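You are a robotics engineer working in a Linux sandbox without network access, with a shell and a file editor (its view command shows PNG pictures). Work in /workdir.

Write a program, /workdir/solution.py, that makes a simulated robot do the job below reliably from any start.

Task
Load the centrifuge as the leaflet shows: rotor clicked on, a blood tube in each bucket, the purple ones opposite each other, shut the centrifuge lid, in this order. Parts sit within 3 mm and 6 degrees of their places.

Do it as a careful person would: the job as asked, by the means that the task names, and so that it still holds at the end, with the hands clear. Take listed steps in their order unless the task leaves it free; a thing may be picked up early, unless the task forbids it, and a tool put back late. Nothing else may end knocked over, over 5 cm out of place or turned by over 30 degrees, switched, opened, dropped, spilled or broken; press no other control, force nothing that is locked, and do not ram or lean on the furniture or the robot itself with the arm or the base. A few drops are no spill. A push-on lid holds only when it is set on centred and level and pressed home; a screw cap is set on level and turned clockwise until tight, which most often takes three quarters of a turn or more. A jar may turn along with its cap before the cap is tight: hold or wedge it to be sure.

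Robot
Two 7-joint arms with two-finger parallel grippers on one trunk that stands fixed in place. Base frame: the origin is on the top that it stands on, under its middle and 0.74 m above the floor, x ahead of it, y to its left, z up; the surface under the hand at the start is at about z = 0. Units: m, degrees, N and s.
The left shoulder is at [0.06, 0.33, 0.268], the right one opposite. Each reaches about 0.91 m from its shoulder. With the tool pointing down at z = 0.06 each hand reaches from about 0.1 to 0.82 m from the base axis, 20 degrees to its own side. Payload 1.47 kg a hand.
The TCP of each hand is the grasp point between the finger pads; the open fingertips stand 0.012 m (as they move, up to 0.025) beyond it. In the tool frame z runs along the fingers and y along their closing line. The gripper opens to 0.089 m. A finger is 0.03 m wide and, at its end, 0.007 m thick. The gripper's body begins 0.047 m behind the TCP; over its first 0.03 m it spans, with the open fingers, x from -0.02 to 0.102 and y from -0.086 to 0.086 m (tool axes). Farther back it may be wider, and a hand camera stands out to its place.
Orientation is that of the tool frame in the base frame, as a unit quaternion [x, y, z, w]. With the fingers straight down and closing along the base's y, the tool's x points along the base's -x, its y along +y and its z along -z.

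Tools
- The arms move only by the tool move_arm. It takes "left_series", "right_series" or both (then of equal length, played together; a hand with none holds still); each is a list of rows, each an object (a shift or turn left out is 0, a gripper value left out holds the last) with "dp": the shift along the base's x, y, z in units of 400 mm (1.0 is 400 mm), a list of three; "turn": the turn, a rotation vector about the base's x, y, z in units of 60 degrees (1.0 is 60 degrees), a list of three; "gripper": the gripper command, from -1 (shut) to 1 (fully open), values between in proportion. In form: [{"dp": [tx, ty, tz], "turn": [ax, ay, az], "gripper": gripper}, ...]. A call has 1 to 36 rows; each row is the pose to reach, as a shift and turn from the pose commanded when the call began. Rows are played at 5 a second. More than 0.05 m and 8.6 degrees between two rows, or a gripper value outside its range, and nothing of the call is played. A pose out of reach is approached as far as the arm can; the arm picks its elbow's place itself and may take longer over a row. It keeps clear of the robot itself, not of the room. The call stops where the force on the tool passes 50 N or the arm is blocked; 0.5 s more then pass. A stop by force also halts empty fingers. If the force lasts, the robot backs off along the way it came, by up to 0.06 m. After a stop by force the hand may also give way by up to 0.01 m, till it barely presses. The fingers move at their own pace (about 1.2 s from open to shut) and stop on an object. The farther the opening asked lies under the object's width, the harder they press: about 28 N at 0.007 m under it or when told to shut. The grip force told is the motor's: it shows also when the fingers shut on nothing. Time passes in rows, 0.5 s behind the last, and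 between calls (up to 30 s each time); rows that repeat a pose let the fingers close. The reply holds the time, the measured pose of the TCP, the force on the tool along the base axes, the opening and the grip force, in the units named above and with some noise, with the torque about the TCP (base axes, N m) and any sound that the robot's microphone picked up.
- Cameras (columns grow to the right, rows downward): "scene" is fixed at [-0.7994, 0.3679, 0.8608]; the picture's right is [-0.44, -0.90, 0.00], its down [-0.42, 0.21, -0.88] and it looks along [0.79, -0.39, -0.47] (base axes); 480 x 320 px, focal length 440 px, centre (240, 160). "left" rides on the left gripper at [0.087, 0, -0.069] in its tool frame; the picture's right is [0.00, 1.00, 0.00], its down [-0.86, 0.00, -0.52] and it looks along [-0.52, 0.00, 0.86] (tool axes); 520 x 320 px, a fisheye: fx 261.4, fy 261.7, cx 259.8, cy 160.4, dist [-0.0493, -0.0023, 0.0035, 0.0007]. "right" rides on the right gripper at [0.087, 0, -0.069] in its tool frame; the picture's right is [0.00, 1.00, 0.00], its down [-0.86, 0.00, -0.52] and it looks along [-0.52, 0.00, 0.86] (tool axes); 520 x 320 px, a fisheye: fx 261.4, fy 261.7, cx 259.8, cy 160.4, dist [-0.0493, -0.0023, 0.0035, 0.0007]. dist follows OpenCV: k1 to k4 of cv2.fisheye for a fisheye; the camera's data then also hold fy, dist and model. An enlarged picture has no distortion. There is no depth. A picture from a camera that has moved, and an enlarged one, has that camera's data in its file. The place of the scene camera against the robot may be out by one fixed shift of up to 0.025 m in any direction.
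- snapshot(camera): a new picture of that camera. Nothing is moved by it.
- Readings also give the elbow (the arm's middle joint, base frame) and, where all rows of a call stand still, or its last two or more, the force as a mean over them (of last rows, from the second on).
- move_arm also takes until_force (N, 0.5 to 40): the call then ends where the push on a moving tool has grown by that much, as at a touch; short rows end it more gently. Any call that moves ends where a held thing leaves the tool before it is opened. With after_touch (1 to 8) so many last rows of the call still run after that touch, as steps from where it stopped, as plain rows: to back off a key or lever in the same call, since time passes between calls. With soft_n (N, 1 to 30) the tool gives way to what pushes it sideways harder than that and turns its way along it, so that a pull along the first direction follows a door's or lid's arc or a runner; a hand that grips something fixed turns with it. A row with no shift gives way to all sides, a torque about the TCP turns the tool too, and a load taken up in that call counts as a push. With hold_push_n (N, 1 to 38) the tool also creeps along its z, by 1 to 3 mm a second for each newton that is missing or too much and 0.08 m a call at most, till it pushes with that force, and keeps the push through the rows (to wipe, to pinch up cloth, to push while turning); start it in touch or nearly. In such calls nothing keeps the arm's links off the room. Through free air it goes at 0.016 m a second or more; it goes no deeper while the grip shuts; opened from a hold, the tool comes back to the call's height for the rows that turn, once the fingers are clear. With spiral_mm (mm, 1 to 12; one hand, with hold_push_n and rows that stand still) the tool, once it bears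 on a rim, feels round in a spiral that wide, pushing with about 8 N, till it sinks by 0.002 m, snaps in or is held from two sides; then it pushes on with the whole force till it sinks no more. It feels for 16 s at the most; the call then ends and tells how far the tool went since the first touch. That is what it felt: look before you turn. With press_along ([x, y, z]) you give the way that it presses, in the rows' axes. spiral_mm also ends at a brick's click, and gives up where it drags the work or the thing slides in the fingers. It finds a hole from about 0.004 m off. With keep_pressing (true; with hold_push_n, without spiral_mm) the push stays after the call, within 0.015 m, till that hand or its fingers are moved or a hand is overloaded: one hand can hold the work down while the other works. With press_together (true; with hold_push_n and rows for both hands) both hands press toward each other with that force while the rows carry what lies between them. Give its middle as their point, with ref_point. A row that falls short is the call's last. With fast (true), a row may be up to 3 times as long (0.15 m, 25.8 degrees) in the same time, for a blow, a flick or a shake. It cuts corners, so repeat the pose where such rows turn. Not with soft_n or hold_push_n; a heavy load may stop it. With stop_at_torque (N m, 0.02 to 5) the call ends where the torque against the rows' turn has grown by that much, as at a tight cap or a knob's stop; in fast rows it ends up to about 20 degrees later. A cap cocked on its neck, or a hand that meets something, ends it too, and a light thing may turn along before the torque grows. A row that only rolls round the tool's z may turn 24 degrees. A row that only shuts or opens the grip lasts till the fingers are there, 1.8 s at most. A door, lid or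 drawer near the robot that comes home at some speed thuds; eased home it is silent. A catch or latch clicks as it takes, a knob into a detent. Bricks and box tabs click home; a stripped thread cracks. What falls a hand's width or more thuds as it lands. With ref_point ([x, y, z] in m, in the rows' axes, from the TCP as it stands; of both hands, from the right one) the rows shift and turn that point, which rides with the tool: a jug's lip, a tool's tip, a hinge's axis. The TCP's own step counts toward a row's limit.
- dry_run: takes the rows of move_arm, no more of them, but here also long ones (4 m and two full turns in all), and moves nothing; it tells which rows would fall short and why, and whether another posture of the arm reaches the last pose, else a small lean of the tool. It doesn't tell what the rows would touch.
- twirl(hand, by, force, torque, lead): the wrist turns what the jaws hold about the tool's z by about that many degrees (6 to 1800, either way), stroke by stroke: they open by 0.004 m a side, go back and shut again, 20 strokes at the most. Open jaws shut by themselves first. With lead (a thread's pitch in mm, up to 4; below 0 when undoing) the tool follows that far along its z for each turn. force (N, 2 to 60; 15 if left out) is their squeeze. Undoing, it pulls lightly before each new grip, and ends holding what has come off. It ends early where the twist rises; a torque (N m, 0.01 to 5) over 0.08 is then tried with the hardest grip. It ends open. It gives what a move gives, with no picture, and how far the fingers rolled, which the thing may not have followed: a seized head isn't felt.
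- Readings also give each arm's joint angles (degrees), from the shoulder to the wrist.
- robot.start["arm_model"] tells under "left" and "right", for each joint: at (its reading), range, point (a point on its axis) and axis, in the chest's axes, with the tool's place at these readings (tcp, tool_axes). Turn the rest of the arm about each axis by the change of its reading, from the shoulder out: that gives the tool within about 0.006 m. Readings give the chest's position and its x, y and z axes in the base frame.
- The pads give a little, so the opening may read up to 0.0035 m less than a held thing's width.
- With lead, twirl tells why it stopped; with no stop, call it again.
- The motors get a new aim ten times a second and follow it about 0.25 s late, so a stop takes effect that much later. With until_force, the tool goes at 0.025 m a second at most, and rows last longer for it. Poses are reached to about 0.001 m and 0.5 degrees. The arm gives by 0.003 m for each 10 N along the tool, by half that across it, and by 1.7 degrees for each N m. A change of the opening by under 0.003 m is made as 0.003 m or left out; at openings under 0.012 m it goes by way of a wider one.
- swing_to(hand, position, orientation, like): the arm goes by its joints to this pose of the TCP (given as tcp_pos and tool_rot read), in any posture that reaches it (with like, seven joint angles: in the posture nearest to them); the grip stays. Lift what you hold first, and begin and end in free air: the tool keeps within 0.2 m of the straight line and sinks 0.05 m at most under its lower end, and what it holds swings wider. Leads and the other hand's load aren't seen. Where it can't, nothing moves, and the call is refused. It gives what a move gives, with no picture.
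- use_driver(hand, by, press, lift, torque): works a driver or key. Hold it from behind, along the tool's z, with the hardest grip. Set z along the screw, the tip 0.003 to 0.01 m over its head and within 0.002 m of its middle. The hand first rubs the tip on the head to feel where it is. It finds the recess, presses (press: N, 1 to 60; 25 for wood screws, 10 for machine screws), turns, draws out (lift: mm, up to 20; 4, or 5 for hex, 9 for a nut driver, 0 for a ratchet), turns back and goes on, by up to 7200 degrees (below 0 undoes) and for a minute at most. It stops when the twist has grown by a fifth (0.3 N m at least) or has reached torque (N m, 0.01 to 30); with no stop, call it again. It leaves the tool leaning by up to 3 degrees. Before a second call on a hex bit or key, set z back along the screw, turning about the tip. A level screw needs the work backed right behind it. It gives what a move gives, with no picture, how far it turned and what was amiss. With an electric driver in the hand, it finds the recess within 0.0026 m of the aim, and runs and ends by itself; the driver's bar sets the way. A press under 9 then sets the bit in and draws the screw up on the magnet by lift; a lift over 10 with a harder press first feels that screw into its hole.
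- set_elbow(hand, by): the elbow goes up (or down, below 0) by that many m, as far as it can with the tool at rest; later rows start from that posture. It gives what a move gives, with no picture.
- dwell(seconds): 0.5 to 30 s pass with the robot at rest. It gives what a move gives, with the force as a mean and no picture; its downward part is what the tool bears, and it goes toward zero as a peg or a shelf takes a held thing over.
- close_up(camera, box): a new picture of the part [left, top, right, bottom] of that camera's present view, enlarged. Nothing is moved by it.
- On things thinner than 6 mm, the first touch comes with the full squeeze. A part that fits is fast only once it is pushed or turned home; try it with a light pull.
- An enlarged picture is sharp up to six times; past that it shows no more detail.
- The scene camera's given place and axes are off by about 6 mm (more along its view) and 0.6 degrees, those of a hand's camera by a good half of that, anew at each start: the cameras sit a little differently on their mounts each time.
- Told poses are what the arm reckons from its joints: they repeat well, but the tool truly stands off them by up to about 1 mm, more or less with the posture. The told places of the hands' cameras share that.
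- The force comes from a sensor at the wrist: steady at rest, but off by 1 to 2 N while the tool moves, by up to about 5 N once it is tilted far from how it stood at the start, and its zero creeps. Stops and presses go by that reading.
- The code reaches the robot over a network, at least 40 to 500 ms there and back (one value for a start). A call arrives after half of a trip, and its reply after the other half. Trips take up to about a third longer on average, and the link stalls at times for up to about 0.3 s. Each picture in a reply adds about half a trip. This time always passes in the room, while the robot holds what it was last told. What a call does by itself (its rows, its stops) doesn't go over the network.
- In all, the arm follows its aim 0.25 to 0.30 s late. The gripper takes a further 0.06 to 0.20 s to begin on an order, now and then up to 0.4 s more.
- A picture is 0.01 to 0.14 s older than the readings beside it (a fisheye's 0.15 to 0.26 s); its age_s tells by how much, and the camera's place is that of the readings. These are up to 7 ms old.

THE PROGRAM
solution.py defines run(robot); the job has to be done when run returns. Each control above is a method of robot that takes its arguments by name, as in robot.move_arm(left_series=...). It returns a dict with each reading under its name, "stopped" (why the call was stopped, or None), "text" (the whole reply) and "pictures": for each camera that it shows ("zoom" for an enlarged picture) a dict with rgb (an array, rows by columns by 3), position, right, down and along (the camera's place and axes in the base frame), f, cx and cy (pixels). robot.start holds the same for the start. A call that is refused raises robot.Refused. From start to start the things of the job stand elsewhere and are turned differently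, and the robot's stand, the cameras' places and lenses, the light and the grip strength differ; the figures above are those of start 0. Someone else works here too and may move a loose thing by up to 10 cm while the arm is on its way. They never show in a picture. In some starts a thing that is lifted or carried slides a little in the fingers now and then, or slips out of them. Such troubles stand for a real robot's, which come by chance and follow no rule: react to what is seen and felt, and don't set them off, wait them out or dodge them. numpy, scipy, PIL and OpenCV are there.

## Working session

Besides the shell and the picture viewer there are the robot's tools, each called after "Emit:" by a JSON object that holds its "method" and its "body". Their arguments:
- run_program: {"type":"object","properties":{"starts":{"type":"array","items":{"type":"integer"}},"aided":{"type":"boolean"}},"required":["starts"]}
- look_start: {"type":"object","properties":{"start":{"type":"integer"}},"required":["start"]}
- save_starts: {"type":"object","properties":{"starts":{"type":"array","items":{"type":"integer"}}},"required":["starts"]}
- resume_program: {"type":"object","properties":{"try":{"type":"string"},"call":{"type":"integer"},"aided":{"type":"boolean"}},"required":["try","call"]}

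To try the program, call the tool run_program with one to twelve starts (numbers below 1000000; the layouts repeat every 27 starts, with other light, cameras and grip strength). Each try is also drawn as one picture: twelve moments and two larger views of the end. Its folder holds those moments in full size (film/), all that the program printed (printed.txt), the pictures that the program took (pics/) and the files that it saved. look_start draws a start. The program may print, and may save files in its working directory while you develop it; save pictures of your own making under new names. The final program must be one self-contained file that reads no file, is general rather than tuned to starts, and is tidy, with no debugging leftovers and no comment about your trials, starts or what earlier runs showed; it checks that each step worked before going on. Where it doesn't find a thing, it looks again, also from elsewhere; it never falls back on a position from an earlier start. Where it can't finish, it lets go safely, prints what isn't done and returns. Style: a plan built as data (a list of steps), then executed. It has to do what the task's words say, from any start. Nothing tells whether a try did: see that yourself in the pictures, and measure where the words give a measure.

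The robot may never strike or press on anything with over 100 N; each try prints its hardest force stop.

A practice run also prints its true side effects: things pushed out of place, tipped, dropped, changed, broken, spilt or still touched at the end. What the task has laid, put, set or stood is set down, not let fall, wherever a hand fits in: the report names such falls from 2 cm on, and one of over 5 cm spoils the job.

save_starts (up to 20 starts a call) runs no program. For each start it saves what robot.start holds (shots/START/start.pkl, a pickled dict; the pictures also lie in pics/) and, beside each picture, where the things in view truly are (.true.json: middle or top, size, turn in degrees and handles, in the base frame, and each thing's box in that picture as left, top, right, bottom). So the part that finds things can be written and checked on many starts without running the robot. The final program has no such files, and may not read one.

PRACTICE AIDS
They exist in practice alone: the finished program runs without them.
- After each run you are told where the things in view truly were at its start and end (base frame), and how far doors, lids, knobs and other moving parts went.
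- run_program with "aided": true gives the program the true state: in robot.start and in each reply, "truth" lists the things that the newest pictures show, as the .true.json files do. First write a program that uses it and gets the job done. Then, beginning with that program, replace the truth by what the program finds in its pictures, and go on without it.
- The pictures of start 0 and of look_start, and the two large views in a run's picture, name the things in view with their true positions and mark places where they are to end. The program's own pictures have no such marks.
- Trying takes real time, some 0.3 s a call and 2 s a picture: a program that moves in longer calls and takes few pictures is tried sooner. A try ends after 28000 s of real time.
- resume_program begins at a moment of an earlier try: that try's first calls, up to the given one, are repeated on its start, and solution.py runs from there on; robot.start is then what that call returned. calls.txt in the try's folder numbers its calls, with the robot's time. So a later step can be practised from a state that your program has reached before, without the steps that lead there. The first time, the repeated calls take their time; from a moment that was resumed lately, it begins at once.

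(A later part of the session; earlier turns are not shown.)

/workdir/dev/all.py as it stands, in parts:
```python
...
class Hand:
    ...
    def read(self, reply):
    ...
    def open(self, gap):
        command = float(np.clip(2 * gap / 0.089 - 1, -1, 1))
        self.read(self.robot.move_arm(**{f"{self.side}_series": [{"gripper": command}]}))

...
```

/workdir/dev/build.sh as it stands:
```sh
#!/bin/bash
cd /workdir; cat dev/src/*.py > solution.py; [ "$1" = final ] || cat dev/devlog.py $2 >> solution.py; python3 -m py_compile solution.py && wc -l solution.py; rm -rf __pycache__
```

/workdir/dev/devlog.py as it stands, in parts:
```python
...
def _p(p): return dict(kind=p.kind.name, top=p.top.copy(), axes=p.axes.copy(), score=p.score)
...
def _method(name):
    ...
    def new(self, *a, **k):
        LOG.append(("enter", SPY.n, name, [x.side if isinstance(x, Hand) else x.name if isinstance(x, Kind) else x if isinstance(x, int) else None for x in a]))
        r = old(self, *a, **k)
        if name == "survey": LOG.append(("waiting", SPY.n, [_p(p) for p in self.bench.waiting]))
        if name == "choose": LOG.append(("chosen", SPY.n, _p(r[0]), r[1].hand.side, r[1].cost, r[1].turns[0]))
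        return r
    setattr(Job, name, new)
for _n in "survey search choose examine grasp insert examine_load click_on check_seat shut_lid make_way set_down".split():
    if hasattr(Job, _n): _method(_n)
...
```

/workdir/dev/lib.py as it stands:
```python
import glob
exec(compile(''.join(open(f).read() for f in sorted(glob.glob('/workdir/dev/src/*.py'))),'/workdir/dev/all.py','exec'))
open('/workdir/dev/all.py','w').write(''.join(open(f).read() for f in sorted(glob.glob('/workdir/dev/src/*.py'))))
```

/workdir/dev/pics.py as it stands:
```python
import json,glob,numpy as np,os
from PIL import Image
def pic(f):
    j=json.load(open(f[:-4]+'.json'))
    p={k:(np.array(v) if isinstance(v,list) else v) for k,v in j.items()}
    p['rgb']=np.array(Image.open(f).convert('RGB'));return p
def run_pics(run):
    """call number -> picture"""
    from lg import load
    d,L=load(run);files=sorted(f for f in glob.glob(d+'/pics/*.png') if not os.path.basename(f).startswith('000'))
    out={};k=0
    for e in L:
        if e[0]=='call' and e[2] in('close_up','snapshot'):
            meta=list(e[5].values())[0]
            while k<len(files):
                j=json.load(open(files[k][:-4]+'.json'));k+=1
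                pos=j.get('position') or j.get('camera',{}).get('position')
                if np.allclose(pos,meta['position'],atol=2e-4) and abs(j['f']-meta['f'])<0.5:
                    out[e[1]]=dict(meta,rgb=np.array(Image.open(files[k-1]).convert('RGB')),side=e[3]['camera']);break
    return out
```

```bash
cd /workdir/dev/src; cat 5*.py 6*.py
```

```text
# ---------------------------------------------------------------- model of the bench
def slab(z):
    return prism((0, 0, z - 0.5), (3, 3, 0.5))


class Bench:
    """The centrifuge with what stands around it, the parts that wait and those that are in."""

    def __init__(self, spindle, degrees):
        self.spindle, self.degrees = spindle, degrees
        self.lid_angle = LID_OPEN
        self.rotor_degrees = None
        self.waiting, self.seated, self.vacated = [], [], []

    @property
    def turn(self):
        return about(UP, self.degrees)

    def box(self, origin, centre, half, corner=0.0, tilt=0.0, hole=-1.0):
        """An obstacle in the centrifuge's frame, tilted backward about a line through origin."""
        axes = self.turn @ about(X, -tilt)
        return prism(self.spindle + self.turn @ origin + axes @ centre, half, corner, axes, hole)

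    def housing(self, hole=-1.0):
        middle, half = (HOUSING_BACK + HOUSING_FRONT) / 2, (HOUSING_BACK - HOUSING_FRONT) / 2
        return [self.box(0 * UP, (0, 0, RIM_Z / 2), (HOUSING_SIDE, HOUSING_BACK, RIM_Z / 2), 0.035, hole=hole),
                self.box(0 * UP, (0, middle - half + 0.017, RIM_Z / 2), (0.1, 0.02, RIM_Z / 2), 0.02)]

    def lid(self, degrees, spare=0.0):
        """The lid at this angle; with some edge to spare, without its tab."""
        discs = [self.box(HINGE, (0, -HINGE[1], z), (r - spare, r - spare, h), r - spare, degrees)
                 for z, r, h in ((0.003, LID_RADIUS, 0.011), (0.022, 0.095, 0.014))]
        tab = self.box(HINGE, (0, -TAB_REACH, 0.002), (TAB_WIDTH / 2, 0.013, 0.007), tilt=degrees)
        return discs if spare else discs + [tab]

    def leaflet(self, behind=0.0):
        """The room beside the centrifuge in which the leaflet leans."""
        return self.box(np.array([0.375, 0.02 + behind, 0.0]), (0, 0.1, 0.165), (0.245, 0.1, 0.165), tilt=24)

    def fixtures(self):
        walls = [self.box(0 * UP, (0, WALL_BEHIND + 0.5, 0), (3, 0.5, 3)),
                 self.box(0 * UP, (WALL_BESIDE + 0.5, 0, 0), (0.5, 3, 3))]
        return MAST + walls + [self.leaflet()]

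    def from_afar(self):
        """Obstacles for long moves, which pass over all small things."""
        full_bowl = rod(self.spindle, self.spindle + 0.15 * UP, 0.06)
        return self.fixtures() + self.housing() + self.lid(self.lid_angle) + [slab(0.09), full_bowl]

    def close_by(self, without=None, floor=0.0):
        """Obstacles for short moves between the small things."""
        parts = [p for p in self.waiting + self.seated if without is None or not p.same_as(without)]
        rods = [rod(p.at(p.kind.length), p.top, p.kind.width / 2) for p in parts]
        rods += [rod(level(p.top, 0.0), level(p.top, 0.046), 0.034) for p in self.vacated if p.kind in TUBES]
        return self.fixtures() + self.housing(RIM_RADIUS) + self.lid(self.lid_angle) + [slab(floor)] + rods

    def forget(self, part):
        self.waiting = [p for p in self.waiting if not p.same_as(part)]

    def free_spots(self, kind):
        """Places that parts were taken from and where one of this kind can stand."""
        former = {ROTOR: (ROTOR,), BUCKET: (ROTOR, BUCKET)}.get(kind, TUBES)
        return [Part(kind, level(spot.top, kind.rest_z), np.eye(3), 1.0, 0.003) for spot in self.vacated
                if spot.kind in former and all(apart(p.top, spot.top) > 2 * kind.width for p in self.waiting)]

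    def screens(self):
        """What hides the bench from a camera."""
        return MAST + self.housing() + self.lid(self.lid_angle) + [self.leaflet(0.09)]

    def covers(self, points, edge=0.0):
        local = (points - self.spindle) @ self.turn
        return (np.abs(local[..., 0]) < 0.7 - edge) & (np.abs(local[..., 1] - 0.025) < 0.41 - edge)

    def cells(self):
        """Spots that cover the bench."""
        grid = np.array([(x, y, 0.05) for x in np.arange(-0.65, 0.66, 0.05) for y in np.arange(-0.35, 0.41, 0.05)])
        spots = self.spindle + grid @ self.turn.T
        return spots[distance_to(self.screens(), spots) > 0.01]

    def seat(self, kind, number, spindle):
        """The part as it sits in the end. The seats count from the one along the hinge."""
        if kind is ROTOR:
            return Part(kind, level(spindle, kind.seat_z), self.turn)
        ring = spindle + RING_PITCH * compass(np.float64(self.rotor_degrees + 60 * number))
        return Part(kind, level(ring, kind.seat_z), np.eye(3))

    def tab(self, degrees, reach=TAB_REACH):
        return self.spindle + self.turn @ (HINGE + about(X, -degrees) @ [0, -reach, 0.002])


def in_sight(eye, points, prisms, samples):
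    """Which points can be seen from the eye past the prisms."""
    rays = points[:, None] + np.linspace(0, 0.9, samples)[:, None] * (eye - points)[:, None]
    return distance_to(prisms, rays).min(1) > 0.004


def past_balls(eye, points, balls):
    """Which points can be seen from the eye past the balls."""
    balls = balls[np.linalg.norm(balls[:, :3] - eye, axis=1) > 0.05]
    lengths, rays = np.linalg.norm(points - eye, axis=1), unit(points - eye)
    along = np.clip(rays @ (balls[:, :3] - eye).T, 0, lengths[:, None])
    misses = np.linalg.norm(eye + along[..., None] * rays[:, None] - balls[:, :3], axis=2)
    return (misses > balls[:, 3] + 0.003).all(1)


def coverage(view, cells, screens):
    """How well a wide picture shows each of the cells, from 0 to 1."""
    pixels = view.project(cells)
    worth = np.clip((0.75 - np.linalg.norm(cells - view.place, axis=1)) / 0.35, 0, 1) * view.shows(pixels)
    worth[(pixels[:, 1] > 0.62 * view.size[1]) & (np.abs(pixels[:, 0] - view.centre[0]) > 40)] = 0
    if worth.any():
        worth[worth > 0] *= in_sight(view.place, cells[worth > 0], screens, 14)
    return worth


# ---------------------------------------------------------------- choosing postures
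TAB_GRIP_REACH, PAD_BACK = 0.247, 0.008
LID_ANGLES = np.linspace(LID_OPEN, 0.0, 6)


@dataclass(frozen=True)
class Grips:
    """The ways of holding the tool that are tried together."""
    yaw_step: float
    leans: tuple         # about the closing line
    rolls: tuple         # across it: a bucket tips along as the fingers shut
    offsets: tuple       # of the pads from the part, toward the camera
    rise: float          # of the pads above their usual place
    retreats: tuple      # how far the part is lifted, and then drawn back along the tool
    swivels: tuple       # of the elbow
    play: float          # of the open fingers, as a share of the usual
    least_room: float

    def gap(self, kind):
        return kind.width + self.play * (0.018 if kind in TUBES else 0.026)


USUAL = Grips(yaw_step=15.0, leans=(0, 8, -8, 18, -18, 30, -30), rolls=(0,), offsets=(0.0,), rise=0.0,
              retreats=((0.05, 0.05),), swivels=(0, -0.5, 0.5, -1, 1), play=1.0, least_room=0.012)
AWKWARD = Grips(yaw_step=7.5, leans=(0, -6, -12, 12, -20, 20, -28, 35, -36, -45, 50, 65), rolls=(0, -15, 15),
                offsets=(0.0, -0.007, 0.007), rise=0.003, retreats=((0.05, 0.05), (0.015, 0.11)),
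                swivels=(0, -0.5, 0.5, -1, 1, -2.4, 2.4, -2.9, 2.9), play=0.55, least_room=0.005)


@dataclass
class Way:
    """A short run of tool poses, the postures that reach them and what speaks against it."""
    hand: Hand = None
    cost: float = np.inf
    places: np.ndarray = None
    turns: np.ndarray = None
    postures: np.ndarray = None
    goal: Part = None        # the part that it leads to, or the place for the load
    grips: Grips = USUAL

    def __bool__(self):
        return bool(np.isfinite(self.cost))


def cheapest(ways):
    return min(ways, key=lambda way: way.cost, default=Way())


def best_way(hand, spaces, places, turns, extra=0.0, shunned=(), grips=USUAL, goal=None):
    """The best of several runs of poses (run, pose), each pose judged in its own space.

    Runs with the camera on a shunned side, or near a pose that the robot refused, count as worse.
    """
    def crowding(rooms):
        return 60 * np.maximum(0, 0.05 - rooms) + 200 * np.maximum(0, 0.014 - rooms)

    linkage = hand.linkage
    room = np.min([space.hand_room(places[:, k], turns[:, k]) for k, space in enumerate(spaces)], 0)
    costs = extra + crowding(room) + sum(2 * np.maximum(turns[:, 0, :, 0] @ side, 0) ** 2 for side in shunned)
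    for place, turn in zip(*linkage.tool(hand.barred)):
        unlike = (((places - place) / 0.012) ** 2).sum(2) + (((turns - turn) / 0.4) ** 2).sum((2, 3))
        costs += 12 * np.exp(-unlike.min(1))
    runs = [run for run in np.argsort(costs) if room[run] > grips.least_room][:120]
    runs, swivels = np.repeat(runs, len(grips.swivels)).astype(int), np.tile(grips.swivels, len(runs))
    postures, rooms = np.zeros((len(runs), len(spaces), 7)), np.ones(len(runs))
    alive = np.arange(len(runs))
    for k, space in enumerate(spaces):
        if len(alive):
            seed = postures[alive, k - 1] if k else None
            q, holds = linkage.solve(places[runs[alive], k], turns[runs[alive], k], swivels[alive], seed)
            postures[alive, k], alive = q, alive[holds]
        if len(alive):
            rooms[alive] = np.minimum(rooms[alive], space.clearances(postures[alive, k])[:, 0])
            alive = alive[rooms[alive] > grips.least_room]
    if not len(alive):
        return Way()
    q, runs = postures[alive], runs[alive]
    slack = np.minimum(q - linkage.limits[:, 0], linkage.limits[:, 1] - q).min((1, 2))
    straight_wrist = np.maximum(0, 0.3 - np.abs(q[:, :, 5]).min(1))
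    effort = np.abs(q[:, 0] - hand.posture) @ [0.1, 0.1, 0.1, 0.1, 0.2, 0.1, 0.15]
    costs = (costs[runs] + 1.2 * np.abs(swivels[alive]) + crowding(rooms[alive])
             + 3 * np.maximum(0, 0.25 - slack) + 3 * straight_wrist + effort)
    best = costs.argmin()
    return Way(hand, float(costs[best]), places[runs[best]], turns[runs[best]], q[best], goal, grips)


def grip_pose(part, turn):
    """Where the TCP is when the pads lie on the part with the tool turned like this."""
    pads = part.at(part.kind.grip_depth - PAD_BACK)
    return pads - (fingertip(part.kind.width) - PAD_BACK) * turn[..., 2]


def in_tool_frame(part, place, turn):
    return part.carried(-turn.T @ place, turn.T)


def gripped(part, place, turn):
    """The part in the tool's frame, once the pads have centred it and lined it up with them."""
    load, depth = in_tool_frame(part, place, turn), part.kind.grip_depth - PAD_BACK
    axis = unit(load.axes[:, 2] * [1, 0, 1])
    tip = Rotation.align_vectors([axis], [load.axes[:, 2]])[0].as_matrix()
    return replace(load, top=load.at(depth) * [1, 0, 1] + depth * axis, axes=tip @ load.axes)


def narrow_gap(kind):
    return kind.width + (0.02 if kind is ROTOR else 0.011)


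def way_to_take(hand, space, part, lean, grips, extra, shunned):
    """Over the part, near it, at it, and with it lifted, drawn back and clear of all small things."""
    kind = part.kind
    tries = product(np.arange(0, 360, grips.yaw_step), grips.rolls if kind is BUCKET else (0,), grips.offsets,
                    ((0.09, 0.05),) if kind in TUBES else grips.retreats)
    yaws, rolls, offsets, lifts, backs = np.array([np.hstack(row) for row in tries]).T
    turns = np.array([tool_down(yaw, lean) @ about(X, roll) for yaw, roll in zip(yaws, rolls)])
    at = grip_pose(part, turns) + offsets[:, None] * compass(yaws) + grips.rise * UP
    near, lift = at - backs[:, None] * turns[:, :, 2], np.outer(lifts, UP)
    over = level(near, np.maximum(near[:, 2], 0.135))
    clear = level(near, np.maximum(near[:, 2] + lifts, at[:, 2] + 0.11))
    places = np.stack([over, near, at, at + lift, near + lift, clear], 1)
    laden = replace(space, gap=kind.width, load=gripped(part, grip_pose(part, tool_down(0, lean)), tool_down(0, lean)))
    extra = extra + np.abs(rolls) / 8 + 150 * np.abs(offsets) + 1.5 * (lifts < 0.05)
    return best_way(hand, [space] * 5 + [laden], places, np.repeat(turns[:, None], 6, 1), extra, shunned, grips, part)


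def way_to_seat(hand, space, load, seat, clear_z, shunned):
    """With the load's foot at a clear height, half way down, and with the load in its place."""
    spins = np.arange(0, 360, 60.0 if seat.kind is ROTOR else USUAL.yaw_step)
    turns = np.array([about(UP, spin) @ seat.axes @ load.axes.T for spin in spins])
    at = seat.top - turns @ load.top
    rise = (clear_z + seat.kind.length - seat.top[2]) * UP
    places = np.stack([at + rise, at + rise / 2, at], 1)
    return best_way(hand, [space] * 3, places, np.repeat(turns[:, None], 3, 1), shunned=shunned, goal=seat)


def way_to_shut(hand, spaces, bench):
    """Over the open lid's tab, then with the tab between the pads at each of the lid's angles."""
    places, turns, extra = [], [], []
    for side in (-90, 90):
        for first in (0, 20, -20, 40, -40):
            for last in (0, 15, -15, 30, -30):
                run = [tool_down(bench.degrees + side, lean) for lean in np.linspace(first, last, len(LID_ANGLES))]
                at = [tab_grip(bench, angle, turn) for angle, turn in zip(LID_ANGLES, run)]
                places.append([at[0] - 0.06 * run[0][:, 2], *at, at[-1] + 0.09 * UP])
                turns.append([run[0], *run, run[-1]])
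                extra.append((abs(first) + 2 * abs(last)) / 40)
    return best_way(hand, [spaces[0], *spaces, spaces[-1]], np.array(places), np.array(turns), np.array(extra))


def tab_grip(bench, angle, turn):
    return bench.tab(angle, TAB_GRIP_REACH) - (fingertip(TAB_WIDTH) - 0.007) * turn[:, 2]


def rolls_over(hand, space, target):
    """Postures that differ by the last joint alone, with the fingers pointing at the target."""
    linkage = hand.linkage
    outward, rolls = heading(target - linkage.shoulder), np.radians(np.linspace(-135, 135, 13))
    tries = np.array([(lean, aside, distance, swivel) for lean in (0, 12, 25, 40, 55) for aside in (0, -40, 40)
                      for distance in (0.1, 0.14, 0.2) for swivel in USUAL.swivels if lean or not aside])
    turns = np.array([tool_down(outward + aside, lean) for lean, aside, _, _ in tries])
    q, holds = linkage.solve(target - tries[:, 2:3] * turns[:, :, 2], turns, tries[:, 3])
    sweeps = np.repeat(q[holds, None], len(rolls), 1)
    sweeps[:, :, 6] = rolls if hand.posture[6] < 0 else -rolls
    rooms = np.array([space.clearance(sweep).min() for sweep in sweeps])
    if not (rooms > 0.02).any():
        return None
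    costs = np.abs(tries[holds]) @ [0.04, 0.005, 10, 1] + 80 * np.maximum(0, 0.04 - rooms) + 100 * (rooms <= 0.02)
    return sweeps[costs.argmin(), ::4]


def raised_postures(hand, count=900):
    """A spread of postures in which the arm stands tall and takes up little room."""
    chance = np.random.default_rng(0)
    q = np.tile(hand.posture, (count, 1))
    q[:, 0] += chance.normal(0, 1.1, count)
    q[:, 1:5] = chance.uniform([-0.7, -0.9, 0.7, 0.0], [0.8, 0.9, 1.6, 0.0], (count, 4))
    q[:, 5] = np.pi - q[:, 1] - q[:, 3] - chance.uniform(0, 0.7, count)
    return q[hand.linkage.within_limits(q)]


def legs(linkage, start, goal):
    """The straight way of the joints, cut into legs on which the tool keeps near the chord."""
    places = linkage.tool(np.linspace(start, goal, 9))[0]
    astray = np.linalg.norm(places - np.linspace(places[0], places[-1], 9), axis=1).max()
    if astray < 0.09 and places[:, 2].min() > places[[0, -1], 2].min() - 0.025:
        return [goal]
    return legs(linkage, start, (start + goal) / 2) + legs(linkage, (start + goal) / 2, goal)
```

```bash
cd /workdir/dev/src; sed -n 1,290p 7*.py
```

```text
# ---------------------------------------------------------------- the job
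STILL = np.zeros(3)
FEELS = np.array([(0, 0), (4, 0), (-4, 0), (0, 4), (0, -4), (8, 0), (-8, 0)]) / 1000     # along the pads, across


class Job:
    """Both hands at the bench, and the steps that they can carry out."""

    def __init__(self, robot):
        self.robot = robot
        self.hands = [Hand(robot, side) for side in ("left", "right")]
        self.bench = None
        self.last_hand = None
        self.cells = self.unseen = None
        self.failures = []       # place and tool turn of each look or grasp that came to nothing
        self.doubted = None      # the seat that may or may not be filled

    def other(self, hand):
        return self.hands[1 - self.hands.index(hand)]

    @property
    def workers(self):
        """The hands that reach the centrifuge."""
        return [hand for hand in self.hands if hand.spindle is not None]

    # ------------------------------------------------------------ getting about
    def column(self, hand):
        """Balls that cover what an arm cannot move out of the way."""
        return hand.balls()[:(hand.linkage.balls[:, 0] <= 1).sum()]

    def far_space(self, hand, other=None):
        prisms = self.bench.from_afar() if self.bench else MAST + [slab(0.4)]
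        other = self.other(hand).balls() if other is None else other
        return Space(hand.linkage, np.array(prisms), other, max(hand.gap, 0.03), hand.load)

    def near_space(self, hand, gap, prisms):
        return Space(hand.linkage, np.array(prisms), self.column(self.other(hand)), gap, precise=True)

    def shunned(self, place):
        """The sides from which something has failed at this place."""
        return [turn[:, 0] for where, turn in self.failures if apart(where, place) < 0.02]

    def check_load(self, hand):
        """Raise if the fingers have lost what they held."""
        where = hand.held
        hand.open(0.0)
        if hand.gap < where.kind.width - 0.005:
            hand.load = None
            self.miss(where.top, 0.2)
            raise Trouble(f"the {where.kind.name} slipped out of the fingers")

    def check_move(self, hand):
        """Raise if the last move was stopped."""
        reason = hand.stopped
        if reason and hand.load:
            self.check_load(hand)
        if reason:
            raise Trouble(reason)

    def go(self, hand, goal):
        for _ in range(4):
            route = self.far_space(hand).route(hand.posture, goal, hand.barred)
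            if route is None:
                break
            for posture in [p for a, b in zip([hand.posture, *route], route) for p in legs(hand.linkage, a, b)]:
                if not hand.swing(posture):
                    break
                self.check_move(hand)
            else:
                return
        hand.bar(goal)
        raise Trouble(f"no free way for the {hand.side} arm")

    def make_way(self, hand, postures):
        """Raise the other arm out of the way if it is near where this one is going."""
        idle = self.other(hand)
        wanted = hand.balls(np.vstack([np.linspace(hand.posture, postures[0], 4)[1:], postures]), 2)
        now = idle.distance(idle.posture, wanted)[0]
        if now > 0.1:
            return
        space, parks = self.far_space(idle), raised_postures(idle)
        rooms = space.clearance(parks)
        parks, rooms = parks[rooms > 0.02], rooms[rooms > 0.02]
        distances, places = idle.distance(parks, wanted), idle.linkage.tool(parks)[0]
        from_bowl, stretch = (np.linalg.norm((places - p)[:, :2], axis=1)
                              for p in (self.bench.spindle, idle.linkage.shoulder))
        merits = (3 * np.minimum(distances, 0.12) + np.minimum(distances, 0.2) + 6 * np.minimum(rooms, 0.05)
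                  + 0.4 * np.minimum(from_bowl, 0.5) - 0.4 * np.maximum(stretch - 0.35, 0)
                  - 0.04 * np.abs(parks - idle.posture).max(1))
        for best in np.argsort(-merits)[:4]:
            if distances[best] > now + 0.02 and space.route(idle.posture, parks[best], idle.barred):
                return self.go(idle, parks[best])

    def approach(self, hand, postures):
        """Bring the hand to the first of the postures, with all of them free of the other arm."""
        self.make_way(hand, postures)
        if hand.distance(postures, self.other(hand).balls()).min() < 0.004:
            hand.bar(postures[0])
            raise Trouble("the other arm is in the way")
        self.go(hand, postures[0])
        self.last_hand = hand

    # ------------------------------------------------------------ finding things
    def find_centrifuge(self):
        views = [View(self.robot.start["pictures"][hand.side]) for hand in self.hands]
        found = [spot_bowl(view) for view in views]
        for hand, roll in [(hand, roll) for roll in (0.0, 2.0, -2.0, 1.0, -1.0) for hand in self.hands]:
            if max(score for _, score in found) > 0.55:
                break
            self.go(hand, np.r_[hand.posture[:6], roll])
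            views.append(hand.look())
            found.append(spot_bowl(views[-1]))
        spindle, score = max(found, key=lambda f: f[1])
        if score < 0.45:
            raise Trouble("the centrifuge is not in sight")
        self.bench = Bench(spindle, spot_heading(views, spindle))

    def measure_with(self, hand):
        """Picture the bowl from four sides, which also trues this hand's camera."""
        bench = self.bench
        bowl = bench.spindle + RIM_Z * UP
        postures = rolls_over(hand, self.far_space(hand, self.column(self.other(hand))), bowl)
        if postures is None:
            raise Trouble("the bowl is out of reach")
        self.approach(hand, postures)
        pictures = []
        for posture in postures:
            if not pictures or hand.swing(posture):
                self.check_move(hand)
                pictures.append(hand.zoom(bowl, 0.15).picture)
        fix, spindle, degrees, share = fit_centrifuge(pictures, bench.spindle, bench.degrees)
        if share < 0.4:
            raise Trouble("the bowl does not look as it should")
        hand.fix, hand.spindle = fix, spindle
        hand.white = housing_white([View(p, fix) for p in pictures], spindle)
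        if len(self.workers) == 1:
            bench.spindle, bench.degrees = spindle, degrees

    def measure_centrifuge(self):
        for hand in 2 * sorted(self.hands, key=lambda h: apart(h.linkage.shoulder, self.bench.spindle)):
            try:
                if hand.spindle is None:
                    self.measure_with(hand)
            except Trouble as trouble:
                print(f"measuring with the {hand.side} hand: {trouble}")
        if not self.workers:
            raise Trouble("no hand reaches the centrifuge")

    def survey(self, hand, view, balls=None):
        """Bring the list of waiting parts up to date with a wide picture."""
        bench, screens = self.bench, self.bench.screens()
        balls = np.vstack([h.balls() for h in self.hands]) if balls is None else balls

        def visible(part):
            points = np.array([part.top, part.at(0.02), part.at(0.05)])
            clear = in_sight(view.place, points, screens, 70) & past_balls(view.place, points, balls)
            return bench.covers(part.top) and clear[:2].all() and (clear[2] or part.kind is not BUCKET)

        for kind in STOCK:
            found = [part for part in spot_standing(view, kind) if visible(part)]
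            for known in [part for part in bench.waiting if part.kind is kind]:
                twin = min(found, key=lambda p: apart(p.top, known.top), default=None)
                if twin and apart(twin.top, known.top) < min(0.024, twin.doubt + known.doubt):
                    found.remove(twin)
                    known.score = max(known.score, twin.score)
                    if twin.doubt < known.doubt:
                        known.top, known.doubt = twin.top, twin.doubt
                elif coverage(view, known.top[None], screens)[0] > 0.7 and visible(known):
                    known.score -= 0.3
            bench.waiting += found
        bench.waiting = [part for part in bench.waiting if part.score > 0.15]
        self.unseen *= 1 - 0.85 * coverage(view, self.cells, screens)

    def miss(self, place, spread):
        """Something should lie near this place: look there first."""
        self.unseen += 3 * np.exp(-0.5 * (np.linalg.norm((self.cells - place)[:, :2], axis=1) / spread) ** 2)

    @cached_property
    def vantages(self):
        """Postures to look from: hand, posture, and how well each cell shows from there."""
        found, screens = [], self.bench.screens()
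        for hand in self.hands:
            poses = [(level(hand.linkage.shoulder, z) + radius * compass(bearing), tool_down(bearing + yaw, 15))
                     for bearing in np.arange(-150.0, 151.0, 25.0) for yaw in (0, 75, -75, 130, -130)
                     for radius, z in ((0.24, 0.33), (0.4, 0.33), (0.55, 0.27))]
            places, turns = (np.array(column) for column in zip(*poses))
            postures, holds = hand.linkage.solve(places, turns)
            holds &= self.far_space(hand, self.column(self.other(hand))).clearance(postures) > 0.04
            found += [(hand, q, coverage(hand.view_from(p, r), self.cells, screens))
                      for q, p, r in zip(postures[holds], places[holds], turns[holds])]
        return found

    def search(self):
        """Take a wide picture of the part of the bench that has been seen least."""
        def merit(vantage):
            hand, posture, shown = vantage
            effort = np.abs(posture - hand.posture).max() + 1.5 * (hand is not self.last_hand)
            return shown @ self.unseen / (1 + 0.12 * effort)

        best = max(range(len(self.vantages)), key=lambda i: merit(self.vantages[i]))
        hand, posture, _ = self.vantages.pop(best)
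        self.approach(hand, posture[None])
        self.survey(hand, hand.look())

    def survey_bench(self):
        bench = self.bench
        self.cells = bench.cells()
        self.unseen = np.where(np.linalg.norm(self.cells - bench.spindle, axis=1) < 0.5, 1.0, 0.2)
        for hand in self.hands:
            at_start = [h.balls(np.radians(self.robot.start[f"{h.side}_joint angles"])) for h in self.hands]
            self.survey(hand, View(hand.lens, hand.fix, hand.white), np.vstack(at_start))
        for _ in range(6):
            sure = [part.kind for part in bench.waiting if part.score > 0.62]
            if all(sure.count(kind) >= count for kind, count in STOCK.items()):
                break
            self.search()

    # ------------------------------------------------------------ taking a part
    def room_to_take(self, hand, part, grips):
        floor = part.kind.rest_z - part.kind.grip_depth - 0.012 if grips is USUAL else 0.0
        return self.near_space(hand, grips.gap(part.kind), self.bench.close_by(part, min(floor, LOW_THINGS_Z)))

    def plan_grasp(self, part, number, grips):
        """The best way to take this part such that the same hand can seat it, or at least move it."""
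        best = Way()
        for lean, hand in product(grips.leans, self.workers):
            extra = abs(lean) / 16 + 0.8 * (hand is not self.last_hand)
            if extra >= best.cost:
                continue
            space = self.room_to_take(hand, part, grips)
            way = way_to_take(hand, space, part, lean, grips, extra, self.shunned(part.top))
            if way.cost < best.cost:
                load = gripped(part, way.places[2], way.turns[2])
                onward = self.plan_seating(hand, load, number)
                way.cost += onward.cost if onward or grips is USUAL else 10 + self.plan_parking(hand, load).cost
                best = cheapest([best, way])
        return best

    def plan_placing(self, hand, load, place, clear_z):
        space = self.near_space(hand, narrow_gap(load.kind), self.bench.close_by())
        return way_to_seat(hand, space, load, place, clear_z, self.shunned(place.top))

    def plan_seating(self, hand, load, number):
        return self.plan_placing(hand, load, self.bench.seat(load.kind, number, hand.spindle), 0.162)

    def plan_parking(self, hand, load):
        return cheapest(self.plan_placing(hand, load, spot, 0.115) for spot in self.bench.free_spots(load.kind))

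    def choose(self, kind, number):
        """The way to a waiting part of this kind, easy ones first. Looks around if there is none."""
        def trust(part):
            return min(part.score, 0.7) - 0.1 * len(self.shunned(part.top))

        for looks in range(12):
            parts = [p for p in self.bench.waiting if p.kind is kind and trust(p) >= (0.55 if looks < 3 else 0)]
            parts.sort(key=lambda p: 0.2 * apart(p.top, self.last_hand.linkage.shoulder) - trust(p))
            for grips, part in product((USUAL, AWKWARD), parts):
                way = self.plan_grasp(part, number, grips) if grips is USUAL or part.score > 0.55 else Way()
                if way:
                    return way
            self.search()
        raise Trouble(f"no {kind.name} found within reach")

    def examine(self, hand, part):
        """The part as a close picture shows it, or None if it does not stand there."""
        kind = part.kind
        view = hand.zoom(part.at(0.02), 0.08 if kind is ROTOR else 0.05)
        guesses = [p for p in spot_standing(view, kind) if apart(p.top, part.top) < 0.024]
        freedoms = [(X, STILL, 0.01), (Y, STILL, 0.01)] + [(STILL, UP, 10)] * (kind is ROTOR)
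        for guess in guesses[:2]:
            away = unit(level(guess.top - view.place, 0.0))
            offsets = np.outer([0, -0.005, -0.01, 0.005], away)
            seen, share = fit_from_around(view, guess, freedoms[:2], hand.gap, offsets)
            if kind is ROTOR:
                seen, share = fit_part(view, turn_rotor(view, seen), freedoms, hand.gap)
            if share > 0.55:
                return replace(seen, score=1.0, doubt=0.003)
        return None

    def take(self, kind, number):
        """Go to a part, see that it and the room around it are as planned, and pick it up."""
        bench = self.bench
        for _ in range(8):
            way = self.choose(kind, number)
            hand, part = way.hand, replace(way.goal)
            hand.open(way.grips.gap(kind))
            self.approach(hand, way.postures)
            self.survey(hand, hand.look())
            seen = self.examine(hand, part)
            bench.forget(part)
```

```bash
cd /workdir/dev/src; sed -n 291,560p 7*.py
```

```text
            if seen is None:
                self.failures.append((part.top, hand.turn))
                self.miss(part.top, 0.08)
                continue
            places = way.places + seen.top - part.top
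            room = self.room_to_take(hand, seen, way.grips).hand_room(places, way.turns).min()
            if apart(seen.top, part.top) < 0.012 and room > 0.6 * way.grips.least_room:
                if hand.reaches(places):
                    self.grasp(hand, seen, places, way.grips)
                    return hand
                hand.bar(way.postures[2])
            bench.waiting.append(seen)
        raise Trouble(f"no {kind.name} could be taken where it seemed to be")

    def grasp(self, hand, part, places, grips):
        kind = part.kind
        over, near, at, *retreat = places
        hand.slide(over)
        if hand.slide(near, at, step=0.005, until_force=6):
            hand.open(0.0)
        if abs(hand.gap - kind.width + 0.001) > 0.004:
            hand.open(grips.gap(kind))
            hand.slide(near, over)
            self.failures.append((part.top, hand.turn))
            self.miss(part.top, 0.08)
            self.survey(hand, hand.look())
            raise Trouble(f"the fingers missed the {kind.name}")
        hand.load = gripped(part, hand.place, hand.turn)
        if grips is USUAL:
            self.bench.vacated.append(part)
        hand.slide(*retreat)
        self.check_move(hand)

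    # ------------------------------------------------------------ putting a part in its place
    def examine_load(self, hand):
        """See how the part lies in the fingers now."""
        kind = hand.load.kind
        view = hand.zoom(hand.held.at(0.03), 0.07 if kind is ROTOR else 0.05)
        x, y, z = view.tool_turn.T
        held = hand.load.carried(view.tool_place, view.tool_turn)
        freedoms = [(y, STILL, 0.0003), (held.axes[:, 2], STILL, 0.005)]
        seen, share = fit_part(view, held, freedoms, hand.gap)
        if share > 0.5:
            hand.load = in_tool_frame(seen, view.tool_place, view.tool_turn)

    def lower(self, hand, way):
        """Lower the held part into its place until it bears, feeling around if it meets an edge."""
        kind, place = hand.load.kind, way.goal
        axes = way.turns[0] @ hand.load.axes
        self.examine_load(hand)
        turn = axes @ hand.load.axes.T
        at, across = place.top - turn @ hand.load.top, turn[:, 1]
        hand.slide(level(at, way.places[0, 2]), turn=turn)
        self.check_move(hand)
        for feel in FEELS:
            if feel.any():
                free_z = max(hand.place[2] + 0.005, at[2] + kind.plunge + 0.004)
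                hand.slide(level(hand.place, free_z), level(at + feel @ [np.cross(across, UP), across], free_z))
            for force in (4, 7, 10):
                hand.slide(level(hand.aim[0], at[2] - 0.005), step=0.004, until_force=force)
                if hand.place[2] < at[2] + 0.005:
                    break
            self.check_load(hand)
            if hand.place[2] < at[2] + 0.012:
                return
        hand.slide(level(hand.place, way.places[0, 2]))
        self.failures.append((place.top, hand.turn))
        raise Trouble(f"the {kind.name} did not go into its place")

    def let_go(self, hand, height):
        hand.open(narrow_gap(hand.load.kind))
        hand.load = None
        hand.slide(level(hand.place, height))

    def set_down(self, hand):
        """Put the held part on a spot that has become free, to be taken anew."""
        way = self.plan_parking(hand, hand.load)
        if not way:
            raise Trouble(f"there is no place to set the {hand.load.kind.name} down")
        self.approach(hand, way.postures)
        self.lower(hand, way)
        self.let_go(hand, way.places[0, 2])
        self.bench.waiting.append(way.goal)

    def click_on(self, hand):
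        """Press the rotor down until it snaps on, then try it with a light pull."""
        for force in (30, 38):
            hand.slide(hand.place - 0.028 * UP, step=0.001, until_force=force)
            snapped = hand.clicked
            hand.slide(hand.place)
            pressed = hand.place
            hand.slide(pressed + 0.008 * UP, step=0.001, until_force=5)
            fast = hand.place[2] < pressed[2] + 0.004
            hand.slide(pressed)
            if snapped or fast:
                return
        hand.slide(hand.place + 0.08 * UP)
        raise Trouble("the rotor did not snap on")

    def check_seat(self, hand, seat):
        """Look whether the part sits in its seat, and note it if it does."""
        kind = seat.kind
        view = hand.zoom(seat.at(0.02), 0.075 if kind is ROTOR else 0.04)
        freedoms = [(X, STILL, 0.0015), (Y, STILL, 0.0015)] + [(UP, STILL, 0.003)] * (kind is not BUCKET)
        if kind is ROTOR:
            seat, freedoms = turn_rotor(view, seat), freedoms + [(STILL, UP, 10)]
        seen, share = fit_part(view, seat, freedoms, hand.gap, [(mouth_marks, "dark")] * (kind is BUCKET))
        if share < 0.45 or np.linalg.norm(seen.top - seat.top) > 0.004:
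            self.failures.append((seat.top, hand.turn))
            return False
        if kind is ROTOR:
            self.bench.rotor_degrees = self.bench.degrees + wrap(heading(seen.axes[:, 0]) - self.bench.degrees, 60)
        self.bench.seated.append(seat)
        self.doubted = None
        return True

    def look_again(self, kind, number):
        """With empty hands, look at a seat from another side."""
        for hand in self.hands:
            if hand.load:
                self.set_down(hand)
        load = Part(kind, 0.01 * UP, tool_down(0))
        way = cheapest(self.plan_seating(hand, load, number) for hand in self.workers)
        if not way:
            return False
        way.hand.open(0.05)
        self.approach(way.hand, way.postures[:1])
        return self.check_seat(way.hand, way.goal)

    def fetch(self, kind, number):
        """Get a part into a hand that can seat it, setting it down in between if need be."""
        for _ in range(3):
            hand = next((h for h in self.hands if h.load), None) or self.take(kind, number)
            way = self.plan_seating(hand, hand.load, number)
            if way:
                self.approach(hand, way.postures)
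                return hand, way
            self.set_down(hand)
        raise Trouble(f"the {kind.name} cannot be brought to its seat")

    def load(self, kind, number):
        if self.doubted and self.look_again(kind, number):
            return
        self.doubted = None
        hand, way = self.fetch(kind, number)
        self.doubted = way.goal
        self.lower(hand, way)
        if kind is ROTOR:
            self.click_on(hand)
        self.let_go(hand, 0.215)
        if not self.check_seat(hand, way.goal):
            raise Trouble(f"the {kind.name} is not seen in its seat")

    # ------------------------------------------------------------ the lid, and the end
    def plan_shutting(self, hand):
        bench = self.bench
        bench.spindle = hand.spindle
        fixed = bench.fixtures() + [slab(0.0), bench.box(0 * UP, (0, 0, 0.05), (0.12, 0.145, 0.055))]
        spaces = [self.near_space(hand, 0.075, fixed + bench.lid(angle, spare=0.012)) for angle in LID_ANGLES]
        return way_to_shut(hand, spaces, bench)

    def lid_angle(self, hand, expected):
        """The lid's angle as a close picture shows it; a wide one if it is not as expected."""
        angle = spot_lid(hand.zoom(self.bench.tab(expected), 0.06), self.bench)
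        return spot_lid(hand.look(), self.bench) if angle is None else angle

    def ease_lid(self, hand, way, opening):
        """Take the lid by the sides of its tab and bring it down. True if the latch was heard."""
        bench = self.bench
        leans = Slerp(LID_ANGLES[::-1], Rotation.from_matrix(way.turns[-2:0:-1]))
        angles = opening - (opening - 4) * np.sin(np.linspace(0, np.pi / 2, 31)) ** 2
        poses = [(tab_grip(bench, a, r), r) for a, r in zip(angles, leans(angles).as_matrix())]
        (at, turn), heard = poses[0], False
        hand.slide(at - 0.06 * turn[:, 2], turn=turn)
        if hand.slide(at, step=0.005, until_force=6):
            hand.open(TAB_WIDTH - 0.003)
            hand.follow(poses[1:])
            heard = hand.clicked
        if not hand.stopped and not heard:
            hand.slide(way.places[-2] - 0.004 * UP, turn=way.turns[-2], step=0.001, until_force=12)
            heard = hand.clicked
        hand.open(0.075)
        hand.slide(hand.place - 0.09 * hand.turn[:, 2])
        return heard

    def press_lid(self, hand, way):
        """Press on the tab of the lowered lid with shut fingers. True if the latch was heard."""
        hand.open(0.0)
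        hand.slide(way.places[-1], turn=way.turns[-1])
        hand.slide(way.places[-2] - 0.01 * UP, step=0.004, until_force=25)
        heard = hand.clicked
        hand.slide(way.places[-1])
        return heard

    def shut_lid(self):
        bench = self.bench
        way = cheapest(self.plan_shutting(hand) for hand in self.workers)
        if not way:
            raise Trouble("the lid is out of reach")
        hand = way.hand
        bench.spindle = hand.spindle
        hand.open(0.075)
        self.approach(hand, way.postures)
        angle, latched = self.lid_angle(hand, bench.lid_angle), False
        if angle is None or angle > 20:
            latched = self.ease_lid(hand, way, min(angle or LID_OPEN, LID_OPEN))
            angle = self.lid_angle(hand, 0.0)
        if not latched and (angle is None or angle <= 20):
            latched = self.press_lid(hand, way)
            angle = self.lid_angle(hand, 0.0)
        if not (latched if angle is None else angle < (8 if latched else 3)):
            raise Trouble("the lid is not shut")
        bench.lid_angle = 0.0

    def stand_clear(self):
        """Set down what is still held and raise both hands."""
        for hand in self.hands:
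            if hand.load:
                self.set_down(hand)
            if hand.place[2] < 0.28:
                hand.slide(level(hand.place, 0.3), step=0.005, until_force=10)


@dataclass(frozen=True)
class Step:
    words: str
    action: callable
    arguments: tuple = ()


PLAN = [
    Step("find the centrifuge", Job.find_centrifuge),
    Step("measure the centrifuge", Job.measure_centrifuge),
    Step("look for the parts", Job.survey_bench),
    Step("click the rotor on", Job.load, (ROTOR, 0)),
    *(Step(f"hang a bucket in ring {n + 1}", Job.load, (BUCKET, n)) for n in range(6)),
    *(Step(f"put a red tube in bucket {n + 1}", Job.load, (RED, n)) for n in (1, 2, 4, 5)),
    *(Step(f"put a purple tube in bucket {n + 1}", Job.load, (PURPLE, n)) for n in (0, 3)),
    Step("shut the lid", Job.shut_lid),
    Step("take the hands away", Job.stand_clear),
]


def carry_out(job, step, attempts=6):
    for _ in range(attempts):
        try:
            step.action(job, *step.arguments)
            return True
        except Trouble as trouble:
            print(f"{step.words}: {trouble}")
    return False


def run(robot):
    job = Job(robot)
    for index, step in enumerate(PLAN):
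        if not carry_out(job, step):
            carry_out(job, PLAN[-1])
            print("Not done: " + "; ".join(later.words for later in PLAN[index:-1] or [step]))
            return
    print("The centrifuge is loaded and shut.")
```

```bash
cd /workdir/dev; python3 - <<'E'
import re
s=open('devlog.py').read()
s=s.replace('_p(r[0]), r[1].hand.side, r[1].cost, r[1].turns[0]))','_p(r.goal), r.hand.side, r.cost, r.turns[0]))')
s=s.replace('"survey search choose examine grasp insert examine_load click_on check_seat shut_lid make_way set_down"','"survey search choose examine grasp lower let_go examine_load click_on check_seat look_again shut_lid ease_lid press_lid make_way set_down"')
open('devlog.py','w').write(s)
E
cat lg.py; cat fv.py; cd ..; dev/build.sh dev
```

```text
import sys,pickle,glob,numpy as np
from scipy.spatial.transform import Rotation as R
def load(run):
    r,_,s=str(run).partition(':');d=glob.glob(f'/workdir/runs/{int(r):03d}_start{s or "*"}')[0];return d,pickle.load(open(d+'/log.pkl','rb'))
def f(v,k=1,n=0): return '['+' '.join(f'{x*k:.{n}f}' for x in v)+']'
def show(run,a=0,b=10**9,brief=False):
    d,L=load(run)
    for e in L:
        if not a<=e[1]<=b: continue
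        if e[0]=='call':
            _,n,name,kw,r,p=e
            if name in('close_up','snapshot','dry_run'):
                if not brief: print(n,name,kw.get('camera'))
                continue
            h=kw.get('hand') or [k[:-7] for k in kw if k.endswith('_series')][0]
            extra=[l for l in r['text'].split('\n') if not l.startswith(('t:','left_','right_','chest','left joints','right joints','stopped in row'))]
            if brief and not(r['stopped'] or extra): continue
            s=f"{n} {r['t']:.0f}s {h[0]} {name[:5]} {f(r[h+'_tcp_pos'],1000,1)} F{f(r[h+'_ft_force'],1,1)} g{r[h+'_finger_gap']*1000:.1f}"
            if name=='swing_to': s+=f" q{f(r[h+'_joint angles'])} dq{np.abs(np.array(r[h+'_joint angles'])-kw['like']).max():.0f}"
            else:
                rows=kw[h+'_series'];s+=f" {len(rows)}r "+(f(rows[-1]['dp'],400) if 'dp' in rows[-1] else '')+' '.join(f'{k}={v}' for k,v in kw.items() if not k.endswith('series'))
            if r['stopped']: s+=' STOP '+(r['stopped'][:18] if 'as was asked' in r['stopped'] else r['stopped'][:150])
            print(s,' | '.join(extra)[:260])
        elif e[0]=='fit_part':
            x=e[2];print('   fit',x['guess']['kind'],x['free'],f(x['seen']['top'],1000,1),'d',f(x['seen']['top']-x['guess']['top'],1000,1),f"tilt {np.degrees(np.arccos(min(1,x['seen']['axes'][:,2]@x['guess']['axes'][:,2]))):.1f} share {x['share']:.2f}")
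        elif e[0]=='fit_centrifuge': print('   cal',f(e[2][0][:3],1000,1),f(e[2][0][3:],57.3,2),f(e[2][1],1000,1),round(e[2][2],2),round(e[2][3],2))
        elif e[0]=='waiting': print('   waiting',' '.join(f"{p['kind'][:2]}{f(p['top'][:2],1000)}{p['score']:.1f}" for p in e[2]))
        elif e[0]=='chosen': print('   chosen',e[2]['kind'],f(e[2]['top'][:2],1000),e[3],round(e[4],1),'lean',round(np.degrees(np.arcsin(e[5][2,0]))))
        elif e[0]=='enter':
            if e[2] in('search','shut_lid','set_down'): print('  >',e[2])
        elif e[0]=='refused': print(e[1],'REFUSED',e[2],f(e[3].get('like',[])),e[4][:300])
        else: print('  ##',e[2][:200])
if __name__=='__main__':
    a=[x for x in sys.argv[1:] if x!='-b'];show(a[0],*map(int,a[1:]),brief='-b' in sys.argv)
"""overlay logged fits on their pictures: fv.py RUN call call ..."""
import sys
from lib import *
from pics import *
from lg import load
KINDS={k.name:k for k in STOCK}
def part(d): return Part(KINDS[d['kind']],d['top'],d['axes'],d['score'])
def views(run):
    d,L=load(run);P=run_pics(run);cal={};out={};last=None
    for e in L:
        if e[0]=='call' and e[1] in P: last=P[e[1]]['side']
        if e[0]=='fit_centrifuge': cal[last]=dict(fix=e[2][0])
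        if e[0]=='fit_part': cal[last]['white']=e[2]['white']
    for n,p in P.items():
        c=cal.get(p['side'],{});out[n]=View(p,c.get('fix',np.zeros(6)),c.get('white',np.ones(3)))
    return L,out
def draw(v,parts,txt='',size=400,gamma=0.7):
    im=(255*(v.picture['rgb']/255.)**gamma).astype(np.uint8).copy()
    for p,col in parts:
        P=[outline_marks(v,p)[0]]+([ring_marks(v,p)[0]] if p.kind is ROTOR else [])
        for u in v.project(np.vstack(P)): cv2.circle(im,(int((u[0]-.5)*16),int((u[1]-.5)*16)),14,col,-1,cv2.LINE_AA,4)
    im=cv2.resize(im,(size,int(size*im.shape[0]/im.shape[1])),interpolation=cv2.INTER_AREA)
    im=np.pad(im,((0,size-im.shape[0]),(0,0),(0,0)))
    cv2.putText(im,txt,(4,16),0,0.5,(255,255,0));return im
def sheet(ims,cols=5,f='/workdir/v/m1.png'):
    cols=min(cols,len(ims))
    while len(ims)%cols: ims.append(ims[0]*0)
    Image.fromarray(np.vstack([np.hstack(ims[i:i+cols]) for i in range(0,len(ims),cols)])).save(f)
if __name__=='__main__':
    L,V=views(sys.argv[1]);ims=[]
    for n in map(int,sys.argv[2:]):
        n=max(k for k in V if k<=n)
        F=[e[2] for e in L if e[0]=='fit_part' and e[1]==n]
        ims.append(draw(V[n],[(part(f['seen']),(0,255,0)) for f in F],f"{n} "+' '.join(f"{f['share']:.2f}" for f in F)))
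    sheet(ims)
1833 solution.py
```

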